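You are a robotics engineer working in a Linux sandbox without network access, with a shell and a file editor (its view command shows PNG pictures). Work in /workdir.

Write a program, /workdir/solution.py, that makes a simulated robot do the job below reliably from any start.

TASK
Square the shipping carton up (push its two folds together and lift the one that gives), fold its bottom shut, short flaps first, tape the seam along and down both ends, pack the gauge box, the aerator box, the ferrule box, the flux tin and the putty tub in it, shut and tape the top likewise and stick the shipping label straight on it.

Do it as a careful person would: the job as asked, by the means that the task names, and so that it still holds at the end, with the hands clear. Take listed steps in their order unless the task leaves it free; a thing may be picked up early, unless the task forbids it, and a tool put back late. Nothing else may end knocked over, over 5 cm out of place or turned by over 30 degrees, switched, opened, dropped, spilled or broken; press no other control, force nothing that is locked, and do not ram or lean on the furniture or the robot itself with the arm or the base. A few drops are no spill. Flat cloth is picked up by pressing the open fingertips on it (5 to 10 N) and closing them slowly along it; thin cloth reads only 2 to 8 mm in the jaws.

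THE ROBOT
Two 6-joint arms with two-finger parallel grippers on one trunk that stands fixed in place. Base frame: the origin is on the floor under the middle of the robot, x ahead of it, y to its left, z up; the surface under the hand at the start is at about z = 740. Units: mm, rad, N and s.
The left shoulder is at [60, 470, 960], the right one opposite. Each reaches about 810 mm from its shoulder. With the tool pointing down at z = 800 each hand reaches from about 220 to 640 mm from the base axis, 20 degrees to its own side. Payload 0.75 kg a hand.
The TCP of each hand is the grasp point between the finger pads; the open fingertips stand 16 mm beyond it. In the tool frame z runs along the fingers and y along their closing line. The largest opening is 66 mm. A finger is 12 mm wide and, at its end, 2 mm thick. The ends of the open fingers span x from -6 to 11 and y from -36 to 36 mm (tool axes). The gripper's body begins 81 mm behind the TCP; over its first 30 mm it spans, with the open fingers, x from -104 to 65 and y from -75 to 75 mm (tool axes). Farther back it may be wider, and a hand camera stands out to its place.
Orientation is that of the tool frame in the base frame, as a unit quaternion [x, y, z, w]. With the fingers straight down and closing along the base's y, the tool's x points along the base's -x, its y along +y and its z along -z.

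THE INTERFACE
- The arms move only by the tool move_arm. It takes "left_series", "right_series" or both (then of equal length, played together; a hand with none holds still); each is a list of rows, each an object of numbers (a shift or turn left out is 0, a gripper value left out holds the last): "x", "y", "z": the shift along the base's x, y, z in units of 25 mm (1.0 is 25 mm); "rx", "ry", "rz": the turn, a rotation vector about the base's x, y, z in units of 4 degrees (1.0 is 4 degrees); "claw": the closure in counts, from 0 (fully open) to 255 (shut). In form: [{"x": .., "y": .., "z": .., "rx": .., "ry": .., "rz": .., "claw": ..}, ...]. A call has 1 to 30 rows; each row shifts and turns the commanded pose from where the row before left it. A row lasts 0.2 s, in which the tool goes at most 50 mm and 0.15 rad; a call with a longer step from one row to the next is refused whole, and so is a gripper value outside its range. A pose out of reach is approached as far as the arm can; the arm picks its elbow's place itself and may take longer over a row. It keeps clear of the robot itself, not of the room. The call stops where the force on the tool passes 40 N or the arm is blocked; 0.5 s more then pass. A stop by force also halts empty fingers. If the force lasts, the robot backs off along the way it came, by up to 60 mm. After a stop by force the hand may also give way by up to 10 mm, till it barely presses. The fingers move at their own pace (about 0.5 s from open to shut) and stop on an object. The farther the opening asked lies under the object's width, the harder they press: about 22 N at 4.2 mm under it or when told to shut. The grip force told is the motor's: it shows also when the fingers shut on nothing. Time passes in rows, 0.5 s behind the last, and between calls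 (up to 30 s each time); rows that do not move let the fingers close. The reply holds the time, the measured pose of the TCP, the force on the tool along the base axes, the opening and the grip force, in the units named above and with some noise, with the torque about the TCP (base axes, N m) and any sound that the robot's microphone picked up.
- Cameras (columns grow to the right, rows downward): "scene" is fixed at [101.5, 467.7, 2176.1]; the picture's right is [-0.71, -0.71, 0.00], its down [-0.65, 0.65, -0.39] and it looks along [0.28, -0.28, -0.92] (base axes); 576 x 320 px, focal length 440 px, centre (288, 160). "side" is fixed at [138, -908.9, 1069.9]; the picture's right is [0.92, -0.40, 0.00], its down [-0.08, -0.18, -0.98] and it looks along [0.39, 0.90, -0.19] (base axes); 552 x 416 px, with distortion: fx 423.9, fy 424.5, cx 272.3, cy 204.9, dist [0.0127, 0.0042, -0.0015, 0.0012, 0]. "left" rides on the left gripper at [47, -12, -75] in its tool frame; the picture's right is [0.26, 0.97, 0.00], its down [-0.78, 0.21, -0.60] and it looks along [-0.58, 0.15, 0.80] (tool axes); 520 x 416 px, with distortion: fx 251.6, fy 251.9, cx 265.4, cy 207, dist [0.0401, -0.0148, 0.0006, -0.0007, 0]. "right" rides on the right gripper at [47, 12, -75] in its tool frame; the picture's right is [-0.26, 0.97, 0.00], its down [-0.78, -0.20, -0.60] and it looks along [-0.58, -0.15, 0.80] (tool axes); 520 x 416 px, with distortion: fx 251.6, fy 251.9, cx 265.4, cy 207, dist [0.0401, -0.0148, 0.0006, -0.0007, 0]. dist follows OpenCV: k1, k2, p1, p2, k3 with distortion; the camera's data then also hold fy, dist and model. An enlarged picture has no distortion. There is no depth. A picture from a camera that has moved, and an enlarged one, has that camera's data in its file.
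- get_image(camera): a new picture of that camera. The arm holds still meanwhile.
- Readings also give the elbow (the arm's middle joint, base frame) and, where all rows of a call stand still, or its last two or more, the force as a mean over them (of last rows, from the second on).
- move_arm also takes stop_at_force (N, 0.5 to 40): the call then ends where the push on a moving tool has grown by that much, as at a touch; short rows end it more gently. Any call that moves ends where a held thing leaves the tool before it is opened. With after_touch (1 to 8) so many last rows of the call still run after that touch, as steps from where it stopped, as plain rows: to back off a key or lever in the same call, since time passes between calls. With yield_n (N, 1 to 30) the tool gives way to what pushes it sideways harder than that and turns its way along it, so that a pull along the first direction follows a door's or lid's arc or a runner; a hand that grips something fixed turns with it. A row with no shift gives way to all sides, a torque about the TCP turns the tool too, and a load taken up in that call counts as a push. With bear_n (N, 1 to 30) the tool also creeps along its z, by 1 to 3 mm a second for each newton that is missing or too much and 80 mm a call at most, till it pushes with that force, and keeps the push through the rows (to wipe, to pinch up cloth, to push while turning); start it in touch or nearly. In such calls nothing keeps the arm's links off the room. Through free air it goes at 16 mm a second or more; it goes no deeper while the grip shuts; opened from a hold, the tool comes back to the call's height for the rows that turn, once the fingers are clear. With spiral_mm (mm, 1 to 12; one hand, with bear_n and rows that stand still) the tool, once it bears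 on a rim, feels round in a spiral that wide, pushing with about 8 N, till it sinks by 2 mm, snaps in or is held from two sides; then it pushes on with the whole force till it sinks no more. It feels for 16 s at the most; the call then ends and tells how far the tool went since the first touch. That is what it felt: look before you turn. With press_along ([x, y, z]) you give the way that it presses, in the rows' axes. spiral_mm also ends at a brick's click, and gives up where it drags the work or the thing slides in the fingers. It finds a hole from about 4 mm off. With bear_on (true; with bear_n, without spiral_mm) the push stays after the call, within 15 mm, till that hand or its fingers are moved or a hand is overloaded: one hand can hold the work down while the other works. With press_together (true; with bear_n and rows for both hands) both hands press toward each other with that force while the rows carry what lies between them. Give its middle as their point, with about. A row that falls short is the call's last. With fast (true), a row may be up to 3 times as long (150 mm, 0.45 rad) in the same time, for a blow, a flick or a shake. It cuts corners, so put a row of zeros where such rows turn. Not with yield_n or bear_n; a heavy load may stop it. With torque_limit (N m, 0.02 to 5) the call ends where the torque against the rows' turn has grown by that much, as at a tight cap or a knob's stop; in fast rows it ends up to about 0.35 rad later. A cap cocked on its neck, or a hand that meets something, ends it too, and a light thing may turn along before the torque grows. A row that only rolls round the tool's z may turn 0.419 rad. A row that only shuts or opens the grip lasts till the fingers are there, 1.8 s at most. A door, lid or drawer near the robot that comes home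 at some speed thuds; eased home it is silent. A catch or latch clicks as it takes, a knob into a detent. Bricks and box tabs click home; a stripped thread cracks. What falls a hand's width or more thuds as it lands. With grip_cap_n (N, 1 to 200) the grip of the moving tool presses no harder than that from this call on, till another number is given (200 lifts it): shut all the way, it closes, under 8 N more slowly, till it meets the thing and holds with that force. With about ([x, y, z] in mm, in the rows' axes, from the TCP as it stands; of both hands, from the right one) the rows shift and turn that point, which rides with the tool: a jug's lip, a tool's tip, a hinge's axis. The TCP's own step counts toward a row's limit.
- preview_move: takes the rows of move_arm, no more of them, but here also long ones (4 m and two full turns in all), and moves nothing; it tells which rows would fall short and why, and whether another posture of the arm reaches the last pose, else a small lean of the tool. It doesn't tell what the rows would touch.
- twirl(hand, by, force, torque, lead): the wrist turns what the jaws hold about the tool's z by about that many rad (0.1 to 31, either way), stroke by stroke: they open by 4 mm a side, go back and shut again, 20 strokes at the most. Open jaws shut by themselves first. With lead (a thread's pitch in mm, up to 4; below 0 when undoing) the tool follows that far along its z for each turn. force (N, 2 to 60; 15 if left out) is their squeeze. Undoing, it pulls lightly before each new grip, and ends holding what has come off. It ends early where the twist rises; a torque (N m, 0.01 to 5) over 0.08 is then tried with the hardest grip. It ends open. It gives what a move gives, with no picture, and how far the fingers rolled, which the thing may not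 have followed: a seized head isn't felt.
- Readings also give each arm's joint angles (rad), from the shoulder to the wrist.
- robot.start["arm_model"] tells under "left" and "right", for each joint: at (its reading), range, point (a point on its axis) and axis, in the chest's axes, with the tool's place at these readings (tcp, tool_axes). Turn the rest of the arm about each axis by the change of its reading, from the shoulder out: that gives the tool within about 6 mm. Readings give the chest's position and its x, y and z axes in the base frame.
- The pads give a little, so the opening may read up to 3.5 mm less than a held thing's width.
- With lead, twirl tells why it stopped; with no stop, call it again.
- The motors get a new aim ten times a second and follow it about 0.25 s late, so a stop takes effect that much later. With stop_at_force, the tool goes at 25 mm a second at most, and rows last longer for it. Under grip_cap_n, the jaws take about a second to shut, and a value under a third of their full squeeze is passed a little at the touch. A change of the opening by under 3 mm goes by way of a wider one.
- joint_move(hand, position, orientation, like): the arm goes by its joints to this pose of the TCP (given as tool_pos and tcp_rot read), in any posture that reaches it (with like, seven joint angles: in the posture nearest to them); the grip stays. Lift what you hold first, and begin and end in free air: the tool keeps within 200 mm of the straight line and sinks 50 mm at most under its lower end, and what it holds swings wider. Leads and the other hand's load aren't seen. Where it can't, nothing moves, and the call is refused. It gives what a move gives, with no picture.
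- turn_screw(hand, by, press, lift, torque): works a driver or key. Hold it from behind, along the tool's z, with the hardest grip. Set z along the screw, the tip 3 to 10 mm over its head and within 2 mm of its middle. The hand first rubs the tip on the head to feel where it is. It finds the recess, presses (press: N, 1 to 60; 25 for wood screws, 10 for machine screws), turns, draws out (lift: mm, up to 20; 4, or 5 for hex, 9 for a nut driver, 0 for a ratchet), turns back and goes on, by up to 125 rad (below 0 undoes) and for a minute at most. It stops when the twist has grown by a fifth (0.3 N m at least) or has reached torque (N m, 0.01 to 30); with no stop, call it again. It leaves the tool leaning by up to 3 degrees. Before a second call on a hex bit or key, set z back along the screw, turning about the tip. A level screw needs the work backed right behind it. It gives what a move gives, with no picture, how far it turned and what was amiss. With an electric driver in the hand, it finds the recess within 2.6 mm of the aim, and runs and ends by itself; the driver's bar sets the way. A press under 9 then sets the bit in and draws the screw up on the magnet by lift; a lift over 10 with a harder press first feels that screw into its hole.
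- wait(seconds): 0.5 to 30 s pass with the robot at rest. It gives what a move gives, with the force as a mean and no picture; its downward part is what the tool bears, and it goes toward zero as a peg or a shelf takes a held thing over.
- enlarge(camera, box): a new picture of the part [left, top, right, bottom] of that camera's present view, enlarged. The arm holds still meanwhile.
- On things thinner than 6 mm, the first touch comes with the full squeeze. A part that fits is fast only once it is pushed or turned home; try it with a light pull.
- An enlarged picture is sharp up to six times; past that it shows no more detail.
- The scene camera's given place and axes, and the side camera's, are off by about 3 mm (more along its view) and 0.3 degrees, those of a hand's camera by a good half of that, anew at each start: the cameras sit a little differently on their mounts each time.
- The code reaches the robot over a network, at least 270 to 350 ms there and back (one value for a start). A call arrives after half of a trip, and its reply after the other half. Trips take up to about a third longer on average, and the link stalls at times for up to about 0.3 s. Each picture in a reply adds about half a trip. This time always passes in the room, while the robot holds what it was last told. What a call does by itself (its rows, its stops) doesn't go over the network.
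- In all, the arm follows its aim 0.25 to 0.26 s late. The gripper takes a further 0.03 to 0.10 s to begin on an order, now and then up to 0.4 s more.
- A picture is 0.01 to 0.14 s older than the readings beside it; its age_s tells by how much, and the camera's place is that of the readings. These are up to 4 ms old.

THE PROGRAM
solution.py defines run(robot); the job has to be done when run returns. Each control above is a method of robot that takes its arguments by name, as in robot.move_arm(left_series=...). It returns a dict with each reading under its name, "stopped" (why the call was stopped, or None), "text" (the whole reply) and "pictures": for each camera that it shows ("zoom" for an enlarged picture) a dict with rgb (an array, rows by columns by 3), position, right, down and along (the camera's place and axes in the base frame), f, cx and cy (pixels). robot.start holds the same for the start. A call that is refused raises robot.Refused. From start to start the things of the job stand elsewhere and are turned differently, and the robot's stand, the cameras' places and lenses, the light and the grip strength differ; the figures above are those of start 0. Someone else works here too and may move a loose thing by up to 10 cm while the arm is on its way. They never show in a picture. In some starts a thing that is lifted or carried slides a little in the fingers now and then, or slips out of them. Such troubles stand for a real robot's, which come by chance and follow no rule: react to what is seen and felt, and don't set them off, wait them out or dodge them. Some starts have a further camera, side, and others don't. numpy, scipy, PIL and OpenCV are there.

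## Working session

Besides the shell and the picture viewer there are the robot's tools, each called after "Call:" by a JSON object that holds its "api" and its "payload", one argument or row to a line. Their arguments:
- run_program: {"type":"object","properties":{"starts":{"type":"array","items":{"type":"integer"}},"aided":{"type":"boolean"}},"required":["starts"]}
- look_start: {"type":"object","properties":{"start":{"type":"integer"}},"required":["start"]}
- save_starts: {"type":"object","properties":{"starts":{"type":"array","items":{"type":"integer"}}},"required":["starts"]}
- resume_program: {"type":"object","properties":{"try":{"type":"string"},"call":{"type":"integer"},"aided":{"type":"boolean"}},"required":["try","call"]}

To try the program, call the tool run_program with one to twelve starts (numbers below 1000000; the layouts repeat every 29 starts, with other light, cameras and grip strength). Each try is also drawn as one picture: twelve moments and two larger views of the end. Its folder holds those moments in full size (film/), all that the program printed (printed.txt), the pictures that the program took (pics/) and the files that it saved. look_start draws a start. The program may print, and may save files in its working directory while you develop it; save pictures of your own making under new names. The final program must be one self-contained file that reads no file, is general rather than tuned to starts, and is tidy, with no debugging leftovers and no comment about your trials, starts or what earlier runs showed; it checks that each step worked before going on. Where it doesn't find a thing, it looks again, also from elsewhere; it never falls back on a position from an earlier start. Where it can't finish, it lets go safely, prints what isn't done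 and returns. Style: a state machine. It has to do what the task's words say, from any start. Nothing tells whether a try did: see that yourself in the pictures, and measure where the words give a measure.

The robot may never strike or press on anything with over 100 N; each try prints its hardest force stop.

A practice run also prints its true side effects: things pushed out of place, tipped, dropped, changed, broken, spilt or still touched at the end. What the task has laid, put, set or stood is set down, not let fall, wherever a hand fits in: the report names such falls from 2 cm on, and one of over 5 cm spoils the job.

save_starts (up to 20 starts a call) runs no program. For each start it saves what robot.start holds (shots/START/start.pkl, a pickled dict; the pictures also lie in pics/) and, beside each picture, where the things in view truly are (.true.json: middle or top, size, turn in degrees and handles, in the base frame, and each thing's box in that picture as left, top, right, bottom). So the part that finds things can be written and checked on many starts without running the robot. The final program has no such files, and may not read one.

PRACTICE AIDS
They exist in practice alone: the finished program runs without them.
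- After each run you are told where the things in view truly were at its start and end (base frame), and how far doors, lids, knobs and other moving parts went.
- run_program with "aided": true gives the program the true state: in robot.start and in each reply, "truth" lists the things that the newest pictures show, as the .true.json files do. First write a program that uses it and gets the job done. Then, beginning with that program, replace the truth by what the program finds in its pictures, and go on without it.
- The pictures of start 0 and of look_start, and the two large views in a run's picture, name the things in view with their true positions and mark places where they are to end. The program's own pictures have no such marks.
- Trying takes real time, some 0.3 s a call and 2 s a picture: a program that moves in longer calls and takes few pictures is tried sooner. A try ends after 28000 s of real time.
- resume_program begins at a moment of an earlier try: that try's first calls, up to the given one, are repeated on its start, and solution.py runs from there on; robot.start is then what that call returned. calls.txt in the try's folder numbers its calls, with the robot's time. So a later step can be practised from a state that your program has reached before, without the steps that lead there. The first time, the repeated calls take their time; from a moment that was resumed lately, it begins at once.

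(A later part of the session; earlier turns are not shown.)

View /workdir/m.png

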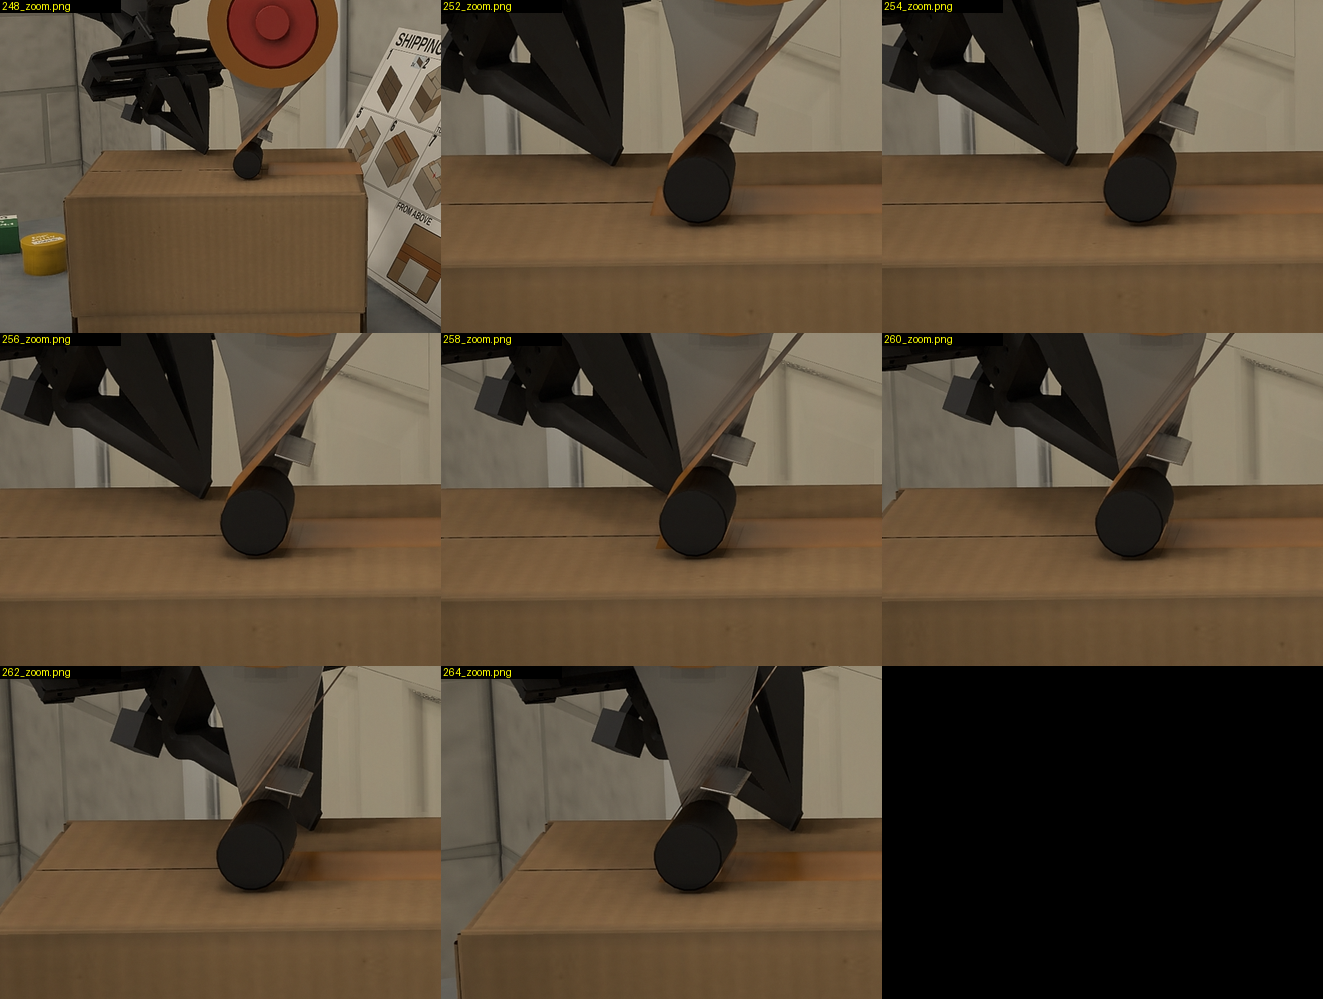

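```bash
cd /workdir && wc -l src/*.py exp/*.py && cat src/base.py src/kin.py src/cam.py
```

```text
   37 src/base.py
   43 src/cam.py
  168 src/dev.py
   83 src/kin.py
   33 exp/e1.py
    7 exp/e10.py
   37 exp/e11.py
   35 exp/e12.py
   40 exp/e13.py
   15 exp/e14.py
   11 exp/e2.py
   29 exp/e3.py
   38 exp/e4.py
   63 exp/e5.py
   92 exp/e6.py
   59 exp/e7.py
    5 exp/e8.py
   59 exp/e9.py
   37 exp/gun.py
   62 exp/sq.py
   64 exp/sq2.py
    6 exp/top.py
 1023 total
import math
import numpy as np
import cv2
from scipy.spatial.transform import Rotation as Ro
from scipy.optimize import least_squares

TABLE = 740.0
SIDES = ('left', 'right')
X, Y, Z = np.eye(3)


def vec(*a):
    return np.array(a, float)


def unit(v):
    v = np.asarray(v, float)
    return v / np.linalg.norm(v)


def rot(axis, deg):
    return Ro.from_rotvec(unit(axis) * math.radians(deg)).as_matrix()


def rotvec(R):
    return Ro.from_matrix(R).as_rotvec()


def aim(z, y=None, x=None):
    """Tool orientation with the fingers along z and the closing line near y (or the tool's x near x)."""
    z = unit(z)
    if y is None:
        y = np.cross(z, x)
    x = unit(np.cross(y, z))
    return np.column_stack([x, np.cross(z, x), z])

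DOWN = aim(-Z, Y)


# ---------------------------------------------------------------- arm model

SIGN = {'left': 1.0, 'right': -1.0}
UPPER, UPPER_BEND, FORE, HAND = 305.9, 0.1974, 300.0, 199.7
Q_MIN = vec(-3.054, -1.815, 0.035, -3.054, -1.833, -3.054)
Q_MAX = vec(3.054, 1.222, 3.107, 3.054, 2.199, 3.054)


def shoulder(h):
    return vec(60, 470 * SIGN[h], 960)


def _ry(a):
    c, s = math.cos(a), math.sin(a)
    return np.array([[c, 0, s], [0, 1, 0], [-s, 0, c]])


def _rz(a):
    c, s = math.cos(a), math.sin(a)
    return np.array([[c, -s, 0], [s, c, 0], [0, 0, 1]])


def forward(h, q):
    """TCP, tool orientation, joint axes and a point on each axis."""
    m = -SIGN[h]
    A = _rz(m * q[0])
    s = shoulder(h)
    elbow = s + A @ _ry(q[1] + UPPER_BEND)[:, 2] * UPPER
    B = A @ _ry(q[1] + q[2])
    wrist = elbow + B[:, 2] * FORE
    C = B @ _rz(m * q[3])
    R = C @ _ry(q[4]) @ _rz(m * q[5])
    axes = np.array([m * Z, A[:, 1], A[:, 1], m * B[:, 2], C[:, 1], m * R[:, 2]])
    return wrist + R[:, 2] * HAND, R, axes, np.array([s, s, elbow, wrist, wrist, wrist])


def postures(h, p, R):
    """The joint angles within range that put the tool at (p, R)."""
    m = -SIGN[h]
    w = p - R[:, 2] * HAND - shoulder(h)
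    d = np.linalg.norm(w)
    if not 120 < d < UPPER + FORE - 1:
        return []
    yaw = math.atan2(w[1], w[0])
    lean = math.atan2(math.hypot(w[0], w[1]), w[2])
    up = lean - math.acos((d * d + UPPER ** 2 - FORE ** 2) / (2 * d * UPPER))
    fore = lean + math.acos((d * d + FORE ** 2 - UPPER ** 2) / (2 * d * FORE))
    W = (_rz(yaw) @ _ry(fore)).T @ R
    found = []
    for k in (1, -1):
        q = vec(m * yaw, up - UPPER_BEND, fore - up + UPPER_BEND,
                m * math.atan2(k * W[1, 2], k * W[0, 2]), k * math.acos(np.clip(W[2, 2], -1, 1)),
                m * math.atan2(k * W[2, 1], -k * W[2, 0]))
        if np.all(q > Q_MIN) and np.all(q < Q_MAX):
            found.append(q)
    return found


def between(a, b, t, point=np.zeros(3)):
    """The pose at t from pose a to pose b; the given point of the tool goes in a straight line."""
    R = Ro.from_rotvec(rotvec(b[1] @ a[1].T) * t).as_matrix() @ a[1]
    return (a[0] + a[1] @ point) * (1 - t) + (b[0] + b[1] @ point) * t - R @ point, R


def angle(A, B):
    return math.degrees(np.linalg.norm(rotvec(A @ B.T)))


def ease(h, poses, q):
    """How far (rad) the arm keeps from its limits and from a straight wrist along the poses, starting near q."""
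    least = 1.0
    for a, b in zip(poses[:1] + poses, poses):
        n = 1 + int(max(np.linalg.norm(b[0] - a[0]) / 40, angle(a[1], b[1]) / 8))
        for i in range(1, n + 1):
            found = postures(h, *between(a, b, i / n))
            k = min(found, key=lambda k: np.abs(k - q).sum()) if found else None
            if k is None or np.abs(k - q).max() > 0.9:
                return -1.0
            q = k
            least = min(least, (q - Q_MIN).min(), (Q_MAX - q).min(), abs(q[4]) - 0.1, q[2] - 0.3)
    return least


class Camera:
    """A picture with its pinhole model; R's columns are the picture's right, down and along."""

    def __init__(self, pic):
        self.rgb = np.ascontiguousarray(pic['rgb'])
        self.p = np.array(pic['position'], float)
        u, _, vt = np.linalg.svd(np.column_stack([pic['right'], pic['down'], pic['along']]))
        self.R = u @ vt
        self.f = vec(pic['f'], pic.get('fy', pic['f']))
        self.c = vec(pic['cx'], pic['cy'])
        self.dist = np.array(pic.get('dist', np.zeros(5)), float)
        self.h, self.w = self.rgb.shape[:2]

    def _bend(self, q):
        k1, k2, p1, p2, k3 = self.dist
        x, y = q[..., 0], q[..., 1]
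        r2 = np.minimum(x * x + y * y, 2.5)
        g = 1 + r2 * (k1 + r2 * (k2 + r2 * k3))
        return np.stack([x * g + 2 * p1 * x * y + p2 * (r2 + 2 * x * x),
                         y * g + p1 * (r2 + 2 * y * y) + 2 * p2 * x * y], -1)

    def pixel(self, P):
        q = (np.asarray(P, float) - self.p) @ self.R
        depth = np.maximum(q[..., 2:], 1e-3)
        return self._bend(q[..., :2] / depth) * self.f + self.c - 0.5

    def ray(self, px):
        d = (np.asarray(px, float) + 0.5 - self.c) / self.f
        q = d.copy()
        for _ in range(5):
            q = q + d - self._bend(q)
        return np.concatenate([q, np.ones_like(q[..., :1])], -1) @ self.R.T

    def on_level(self, px, z):
        d = self.ray(px)
        return self.p + d * ((z - self.p[2]) / d[..., 2:])

    def sample(self, P):
        """The picture's colours at a grid of points; black where it does not show them."""
        px = self.pixel(P).astype(np.float32)
        return cv2.remap(self.rgb, px[..., 0], px[..., 1], cv2.INTER_LINEAR)
```

```bash
cd /workdir && cat src/dev.py exp/top.py exp/gun.py exp/e14.py
```

```text
import json, pickle
np.set_printoptions(suppress=True, linewidth=200, precision=2)
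CAL = {
 (465, 8): {'left': [1.3, .2, -.3, -4.7, 1.6, -.4, -2.4, -.5, -1.1, 3.8, -7.2, -2], 'right': [-.4, .1, -.3, 2, 1.3, -.4, 1.9, 1.7, -1, 6.1, -3.3, 1.1]},
 (475, 35): {'left': [.4, .2, -.2, -.3, -.2, -1.2, .5, 1.6, 1.6, 1.6, .8, .6], 'right': [0, -.2, -.5, 1.1, -.1, 1.9, 1.7, -.1, -.4, -1.3, -1.5, -2.3]},
 (488, -7): {'left': [-.2, -.4, .4, 1.4, -.2, 4.4, 0, -1.3, -.7, 3.8, 2, .8], 'right': [1.3, -.2, -.6, -2.2, -1.4, 2.9, 1.3, -.6, -.1, -4.1, -.1, -4.2]}}
LAG = np.radians([.25, .55, .5, .27, .2, .3]); STIFF = vec(70, 220, 220, 35, 65, 12) * 1000
RESUME = None
class Bot:
    def __init__(s, robot, key=None):
        s.robot = robot; s.cams = dict(robot.start.get('pictures') or {}); s.n = 0; s.truth = {}; s.r = {}; s.log = []
        s.marks = {}; s.mem = {}
        if RESUME:
            s.__dict__.update(pickle.load(open('/workdir/runs/%s/marks.pkl' % RESUME[0], 'rb'))[RESUME[1]]); s.cams = {}; return
        s.read(robot.start); s.cmd = {h: s.raw(h) for h in SIDES}
        s.key = key or tuple(int(v) for v in s.truth['shipping carton']['centre'][:2])
        s.cal = {h: np.array(CAL[s.key][h], float) for h in SIDES}
        s.goal = {h: s.pose(h) for h in SIDES}; s.bias = {h: np.zeros(3) for h in SIDES}; s.play = {h: np.zeros(6) for h in SIDES}; s.push = {h: np.zeros(3) for h in SIDES}; s.qd = {h: s.q(h) for h in SIDES}; s.point = {h: vec(0, 0, 16) for h in SIDES}
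    warned = None
    def warn(s, *a):
        if s.warned != s.n: print(*a)
        s.warned = s.n
    def read(s, r):
        if 'left_tool_pos' in r or 'right_tool_pos' in r:
            s.r.update({k: v for k, v in r.items() if k != 'pictures'})
        for t in r.get('truth') or []: s.truth[t['name']] = t
        return r
    def call(s, name, **k):
        s.n += 1; r = getattr(s.robot, name)(**k)
        open('texts.txt', 'a').write(f"== {s.n} {name}\n{r['text']}\n{ {k: v for k, v in r.items() if k not in ('text', 'pictures', 'truth') and k[:4] not in ('left', 'righ', 'ches')} }\n")
        return s.read(r)
    def q(s, h): return np.array(s.r[h + '_joint angles'])[[0, 1, 3, 4, 5, 6]]
    def raw(s, h):
        return np.array(s.r[h + '_tool_pos'], float), Ro.from_quat(s.r[h + '_tcp_rot']).as_matrix()
    def fix(s, h, q):
        c = s.cal[h]; p0, R0 = forward(h, q)[:2]; p1, R1 = forward(h, q + np.radians(c[:6]))[:2]
        return p1 + R1 @ c[6:9] + c[9:12] - p0, R1 @ R0.T
    def pose(s, h):
        p, R = s.raw(h); d, D = s.fix(h, s.q(h)); return p + d, D @ R
    def reading(s, h, p, R, q):
        c = s.cal[h]; qs = postures(h, p - R @ c[6:9] - c[9:12], R)
        if qs:
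            k = min(qs, key=lambda k: np.abs(k - q).sum()) - np.radians(c[:6])
            if np.abs(k - q).max() > 0.7: s.warn('JUMP', h, p, q, k)
            q = k
        else: s.warn('UNREACH', h, p, q)
        d, D = s.fix(h, q)
        return p - d, D.T @ R, q
    def path(s, paths, step=35, turn=7, claw=None, still=0, **opt):
        """waypoints (p, R), (p, R, push) or (p, R, push, gap)"""
        gaps = {h: {} for h in paths}; g0 = {h: s.r[h + '_gripper_width'] for h in paths}
        m = max(len(v) for v in paths.values()); dense = {h: [] for h in paths}
        cur = {h: s.goal[h] + (s.push[h],) for h in paths}
        for i in range(m):
            nxt = {}
            for h, v in paths.items():
                w = v[min(i, len(v) - 1)]; nxt[h] = (np.array(w[0], float), w[1], np.array(w[2], float) if len(w) > 2 else np.zeros(3))
            n = max(max(math.ceil((np.linalg.norm(nxt[h][0] - cur[h][0]) + 1.5 * np.linalg.norm(nxt[h][2] - cur[h][2])) / step), math.ceil(np.degrees(np.linalg.norm(rotvec(nxt[h][1] @ cur[h][1].T))) / turn), 1) for h in paths)
            for h in paths:
                w = paths[h][min(i, len(paths[h]) - 1)]
                if len(w) > 3 and abs(w[3] - g0[h]) > 3:
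                    k0 = max(1, min(n, int(abs(w[3] - g0[h]) / 5)))
                    for k in range(1, k0 + 1): gaps[h][len(dense[h]) + math.ceil(k * n / k0) - 1] = g0[h] + (w[3] - g0[h]) * k / k0
                    g0[h] = w[3]
                a, b = cur[h], nxt[h]; w = rotvec(b[1] @ a[1].T); pt = s.point[h]
                for k in range(1, n + 1):
                    t = k / n; R = Ro.from_rotvec(w * t).as_matrix() @ a[1]
                    dense[h].append(((a[0] + a[1] @ pt) * (1 - t) + (b[0] + b[1] @ pt) * t - R @ pt, R, a[2] * (1 - t) + b[2] * t))
            cur = nxt
        series = {}; end = {}; qq = {}
        for h in paths:
            q = s.qd[h]; a = s.cmd[h]; series[h] = []; qq[h] = [q]
            for p, R, F in dense[h]:
                at = p + R @ s.point[h]
                p, R, q2 = s.reading(h, p + s.bias[h], R, q); s.play[h] = np.clip(s.play[h] + (q2 - q) / math.radians(.4), -1, 1); q = q2; qq[h].append(q)
                p0, R0, A, O = forward(h, q); p1, R1 = forward(h, q + LAG * s.play[h] + np.cross(A, at - O) @ F / STIFF)[:2]
                p = p + p1 - p0; R = R1 @ R0.T @ R
                dp = (p - a[0]) / 25; dr = np.degrees(rotvec(R @ a[1].T)) / 4
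                dp = dp * min(1, 1.98 / (np.linalg.norm(dp) + 1e-9)); dr = dr * min(1, 2.13 / (np.linalg.norm(dr) + 1e-9))
                series[h].append(dict(x=dp[0], y=dp[1], z=dp[2], rx=dr[0], ry=dr[1], rz=dr[2])); a = (a[0] + dp * 25, Ro.from_rotvec(np.radians(dr * 4)).as_matrix() @ a[1])
            end[h] = a; s.qd[h] = q
            series[h] += [dict() for _ in range(still)]
            for k, g in gaps[h].items(): series[h][k]['claw'] = round(255 * (1 - g / 66))
            if claw is not None and h in claw: series[h][0]['claw'] = claw[h]
        N = len(next(iter(series.values())))
        for i in range(0, N, 30):
            r = s.call('move_arm', **{h + '_series': [{k: float(x) for k, x in w.items()} for w in v[i:i + 30]] for h, v in series.items()}, **opt)
            if r['stopped'] or 'out of reach' in r['text']:
                print('STOP', (r['stopped'] or r['text'][r['text'].find('out of reach') - 11:])[:120])
                for h in paths: s.sync(h)
                return r
        s.cmd.update(end)
        for h in paths: s.goal[h] = cur[h][:2]; s.push[h] = cur[h][2]
        for h in paths: s.log.append((h, s.cmd[h], s.raw(h), s.q(h), qq[h], s.r[h + '_contact_force'], s.r[h + '_torque']))
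        return r
    def sync(s, h):
        s.cmd[h] = s.raw(h); s.goal[h] = s.pose(h); s.bias[h] = np.zeros(3); s.push[h] = np.zeros(3); s.play[h] = np.zeros(6); s.qd[h] = s.q(h); s.log.append((h, None))
    def go(s, h, p=None, R=None, F=(0, 0, 0), **k):
        return s.path({h: [(s.goal[h][0] if p is None else p, s.goal[h][1] if R is None else R, F)]}, **k)
    def by(s, h, d, **k):
        return s.go(h, s.goal[h][0] + np.array(d, float), **k)
    def settle(s, hands=SIDES, n=2, tol=1.5):
        for _ in range(n):
            e = {h: s.goal[h][0] - s.pose(h)[0] for h in hands}
            if max(np.linalg.norm(v) for v in e.values()) < tol: break
            for h in hands: s.bias[h] = s.bias[h] + e[h]
            s.path({h: [s.goal[h]] for h in hands}, still=1)
    def jump(s, h, p, R, k=0, near=None):
        qs = postures(h, p, R); q = qs[k] if near is None else min(qs, key=lambda k: np.abs(k - near).sum())
        pr, Rr, q = s.reading(h, p, R, q)
        r = s.call('joint_move', hand=h, position=pr.tolist(), orientation=Ro.from_matrix(Rr).as_quat().tolist(), like=np.insert(q, 2, 0).tolist())
        s.cmd[h] = (pr, Rr); s.goal[h] = (p, R); s.bias[h] = np.zeros(3); s.push[h] = np.zeros(3); s.play[h] = np.zeros(6); s.qd[h] = s.q(h); s.log.append((h, None))
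        if r['stopped']: print('STOP', r['stopped']); s.sync(h)
    def enter(s, h, *options):
        """options: lists of poses; goes to the first pose of the easiest one"""
        best = max(((min(ease(h, [w[:2] for w in o], q), .3) - .02 * np.abs(q - s.q(h)).sum(), i, q) for i, o in enumerate(options) for q in postures(h, *o[0][:2])), key=lambda k: k[0])
        _, i, q = best; p, R = options[i][0][:2]; print('enter', h, i, q, round(best[0], 2))
        now = s.goal[h]; end = np.abs(s.trace(h, now, (p, R)) - q).max() < .2
        if end and ease(h, [now, (p, R)], s.q(h)) > .1: s.go(h, p, R)
        else: s.jump(h, p, R, near=q)
        return i
    def trace(s, h, a, b):
        q = s.q(h)
        for t in np.linspace(0, 1, 20):
            f = postures(h, *between(a, b, t))
            if f: q = min(f, key=lambda k: np.abs(k - q).sum())
        return q
    def claw(s, h, c, **k):
        return s.call('move_arm', **{h + '_series': [dict(claw=c), {}, {}]}, **k)
    def show(s, tag, hands=SIDES):
        for h in hands:
            p, R = s.pose(h)
            print(f"[{s.n}] {tag} {h[0]} p{p.round(0)} e{(p - s.goal[h][0]).round(0)} r{np.degrees(rotvec(R @ s.goal[h][1].T)).round(0)} F{np.round(s.r[h + '_contact_force'])} T{np.round(s.r[h + '_torque'], 1)} w{s.r[h + '_gripper_width']}")
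        extra = [l[:150] for l in s.r['text'].split('\n') if 'joints allow' not in l and not any(l.startswith(k) for k in ('left_', 'right_', 't:', 'chest', 'stop'))]
        if extra: print('    ', extra)
    def pic(s, cam):
        p = s.call('get_image', camera=cam)['pictures'][cam]; s.cams[cam] = p; return p
    def zoom(s, cam, box):
        return s.call('enlarge', camera=cam, box=[float(b) for b in box])['pictures']['zoom']
    def zp(s, cam, P, w):
        if cam not in s.cams: s.pic(cam)
        k = Camera(s.cams[cam]); c = k.pixel(P); hh = w * k.h / k.w
        x = min(max(c[0] - w / 2, 0), k.w - w); y = min(max(c[1] - hh / 2, 0), k.h - hh)
        return s.zoom(cam, (x, y, x + w, y + hh))
    def carton(s):
        ab = lambda k: ''.join(w[0] for w in k.split()[2:4])
        print('   ', ' '.join(f"{ab(k)}={t['now']:.0f}" for k, t in sorted(s.truth.items()) if 'now' in t and abs(t['now']) > .9 and ab(k) not in ('bw', 'rw')), [s.truth.get('shipping carton', {}).get(k) for k in ('centre', 'yaw', 'tilt')])
    def save(s): pickle.dump(s.log, open('log.pkl', 'wb')); pickle.dump(s.marks, open('marks.pkl', 'wb'))
    def mark(s, name):
        s.marks[name] = pickle.loads(pickle.dumps({k: v for k, v in s.__dict__.items() if k not in ('robot', 'cams', 'marks', 'log')})); print('MARK', name, s.n)
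def frame(b):
    t = b.truth['shipping carton']; yaw = math.radians(t['yaw']); u = vec(math.cos(yaw), math.sin(yaw), 0)
    return vec(*t['centre'][:2], TABLE), u, np.cross(Z, u)
def tip(p, R, F=(0, 0, 0), d=16): return (p - R[:, 2] * d, R, np.array(F, float))
sin = lambda a: math.sin(math.radians(a)); cos = lambda a: math.cos(math.radians(a))

def frame(b):
    t = b.truth['shipping carton']; yaw = math.radians(t['yaw']); u = vec(math.cos(yaw), math.sin(yaw), 0)
    return vec(*t['centre'][:2], TABLE), u, np.cross(Z, u)
def tip(p, R, F=(0, 0, 0), d=16): return (p - R[:, 2] * d, R, np.array(F, float))
def pt(p, R, q, F=(0, 0, 0)): return (p - R @ np.array(q, float), R, np.array(F, float))
sin = lambda a: math.sin(math.radians(a)); cos = lambda a: math.cos(math.radians(a))
up = lambda w, d: (w[0] + d * Z, w[1])

def box(b):
    b.pic('scene'); t = b.truth['shipping carton']; u = vec(cos(t['yaw']), sin(t['yaw']), 0); v = np.cross(Z, u); b.carton()
    return np.array(t['centre']) + 81.5 * v * b.mem.get('side', 1), u, v
def ang(b, name): return b.truth[f'shipping carton {name} flap']['now']
def lean(d, e): return aim(d * cos(e) - Z * sin(e), x=-(d * sin(e) + Z * cos(e)))
class Top:
    def __init__(s, b):
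        s.C, s.u, s.v = box(b); s.O = s.C + 50.5 * Z
    def P(s, i, j, z): return s.O + i * s.u + j * s.v + z * Z
def glide(b, h, p, R, via=None):
    """joint-space path to (p, R) in the same wrist branch"""
    q0 = b.q(h); q1 = min(postures(h, p, R), key=lambda k: np.abs(k - q0).sum() + 5 * (k[4] * q0[4] < 0)); n = int(np.abs(q1 - q0).max() / .12) + 2; W = []
    for t in np.linspace(0, 1, n)[1:]:
        q = q0 + (q1 - q0) * t
        if via is not None: q = q + np.array(via) * math.sin(math.pi * t)
        W.append(forward(h, q)[:2])
    print('glide', q0, q1, [(w[0] + w[1] @ b.point[h]).round() for w in W[::5]]); return b.path({h: W})
def take_gun(b, gam=48):
    h = 'right'; g = vec(cos(10), sin(10), 0); R = aim(-Z * sin(gam) + g * cos(gam), x=g); b.pic('scene'); H = np.array(b.truth['red tape gun']['handles'][0])
    b.go(h, vec(330, -420, 1050)); R0 = aim(-Z * sin(70) + g * cos(70), x=g)
    b.jump(h, H + 170 * Z, R0, near=vec(0, 0, 2.5, .5, .6, 2.6)); print(b.q(h))
    b.go(h, H + 170 * Z + 20 * g - 40 * Y, R, step=20, turn=4); b.go(h, H + 75 * Z - 25 * Y + 10 * g, R, step=15); print(b.q(h)); b.pic(h)
    H = np.array(b.truth['red tape gun']['handles'][0]); P = H + 40 * g - 2 * Z
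    b.go(h, P + 50 * Z, R, claw={h: 0}); b.settle([h]); b.go(h, P, step=10); b.settle([h]); b.claw(h, 255); b.show('shut', [h])
    b.path({h: [(P + 60 * Z - 15 * Y, R), (P + 200 * Z - 40 * Y, R)]}, step=15, still=3); print(b.q(h)); b.pic(h); t = b.truth['red tape gun']; print(t)
    p1, R1 = b.pose(h); G = rot(Z, t['yaw']) @ rot(Y, t['tilt']); b.point[h] = R1.T @ (np.array(t['centre']) + G @ vec(141.5, -50.5, 0) - p1); b.mem['Gt'] = R1.T @ G; print(b.point[h]); b.mark('gun')
def gunpose(b, c, t, phi, F=(0, 0, 0)):
    w = np.cross(Z, t); gu = rot(w, -phi) @ -Z; R = np.column_stack([gu, np.cross(w, gu), w]) @ b.mem['Gt'].T
    return (c - R @ b.point['right'], R, np.array(F, float))
def tape(b, p0=-3):
    h = 'right'; C, u, v = box(b); O = vec(C[0], C[1], C[2] + 54.2); t = -u
    P = lambda s, z, phi, F=(0, 0, 0): gunpose(b, O + s * t + z * Z, t, phi, F)
    def look(s, w=150, z=0):
        b.show('', [h]); b.zp('side', O + s * t + z * Z, w); b.carton(); print('   ', {k: (v if 'gun' not in k else (v['centre'], v['yaw'], v['tilt'])) for k, v in b.truth.items() if 'tape' in k})
    glide(b, h, *P(-165, 20, -25)[:2], via=(0, -.1, -.1, 0, 0, 0))
    b.path({h: [P(-165, -30, -15), P(-148, -55, p0)]}, step=15); b.settle([h]); b.mark('ready')
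    b.go(h, *P(-130, -55, p0, 4 * t), step=4, still=3); look(-130, 100, -30)
    b.path({h: [P(-130, -30, p0 - 4, 4 * t), P(-130, -10, -12, 4 * t)]}, step=4, still=1); look(-130, 100, -10)
    b.path({h: [P(-127, 6, -15, 3 * t - 2 * Z), P(-116, 12, -17, 2 * t - 5 * Z), P(-40, 12, -20, 2 * t - 6 * Z)]}, step=5, still=1); look(-100); b.mark('half')
    g = b.goal['left']; d = rot(Z, -50) @ u; L = lambda z, F=0: pt(O - 15 * u + 64 * v + z * Z, lean(d, 38), (9, 0, 16), -F * Z) + (0,)
    b.path({'left': [(g[0] + 25 * Z, g[1]), (g[0] + 40 * Z - 40 * u + 70 * v, g[1]), L(35)]}, step=15); b.settle(['left']); b.path({'left': [L(0, 16)]}, step=8, still=1); b.show('side', ['left']); look(0, 220); b.mark('side')
    b.go(h, *P(105, 12, -40, 2 * t - 6 * Z), step=6, still=1); look(60, 200)
    b.path({h: [P(120, 12, -45, 2 * t - 5 * Z), P(129, 4, -48, -2 * t - 3 * Z), P(130, -10, -50, -4 * t - 2 * Z), P(130, -66, -50, -4 * t - 2 * Z)]}, step=4, still=1); look(125, 100, -30); b.mark('end')
    for s, z, phi in ((130, -66, -40), (134, -66, -31), (137, -64, -23)):
        b.go(h, *P(s, z, phi, -6 * t - 2 * Z), step=4, turn=2, still=1); look(125, 100, -30)
    b.go(h, *P(170, -50, -30), step=5, still=1); look(125, 130, -30); b.zp('scene', O, 150); b.mark('cut')
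def heard(r): return [l[7:] for l in r['text'].split('\n') if l.startswith('heard')]
def run(robot):
    global RESUME
    RESUME = ('024_start15', 'side'); b = Bot(robot)
    try:
        h = 'right'; C, u, v = box(b); O = vec(C[0], C[1], C[2] + 54.2); t = -u
        P = lambda s, z, phi, F=(0, 0, 0): gunpose(b, O + s * t + z * Z, t, phi, F)
        def step(s, z, phi, F, pic=True, **k):
            r = b.go(h, *P(s, z, phi, F), **k); p, R = b.pose(h); c = p + R @ b.point[h] - O
            print(b.n, (s, z, phi), 'roller', vec(c @ t, c @ v, c[2]).round(), 'F', np.round(b.r['right_contact_force']), 'w', b.r['right_gripper_width'], heard(r))
            if pic: b.zp('side', O + (c @ t) * t + 10 * Z, 92)
            return 'snap' in r['text']
        for s in (-34, -28, -20, -10, 0, 15, 30):
            if step(s, 12, -20 - (s + 40) * 20 / 145, 2 * t - 6 * Z, step=6): break
    finally: b.save()
```

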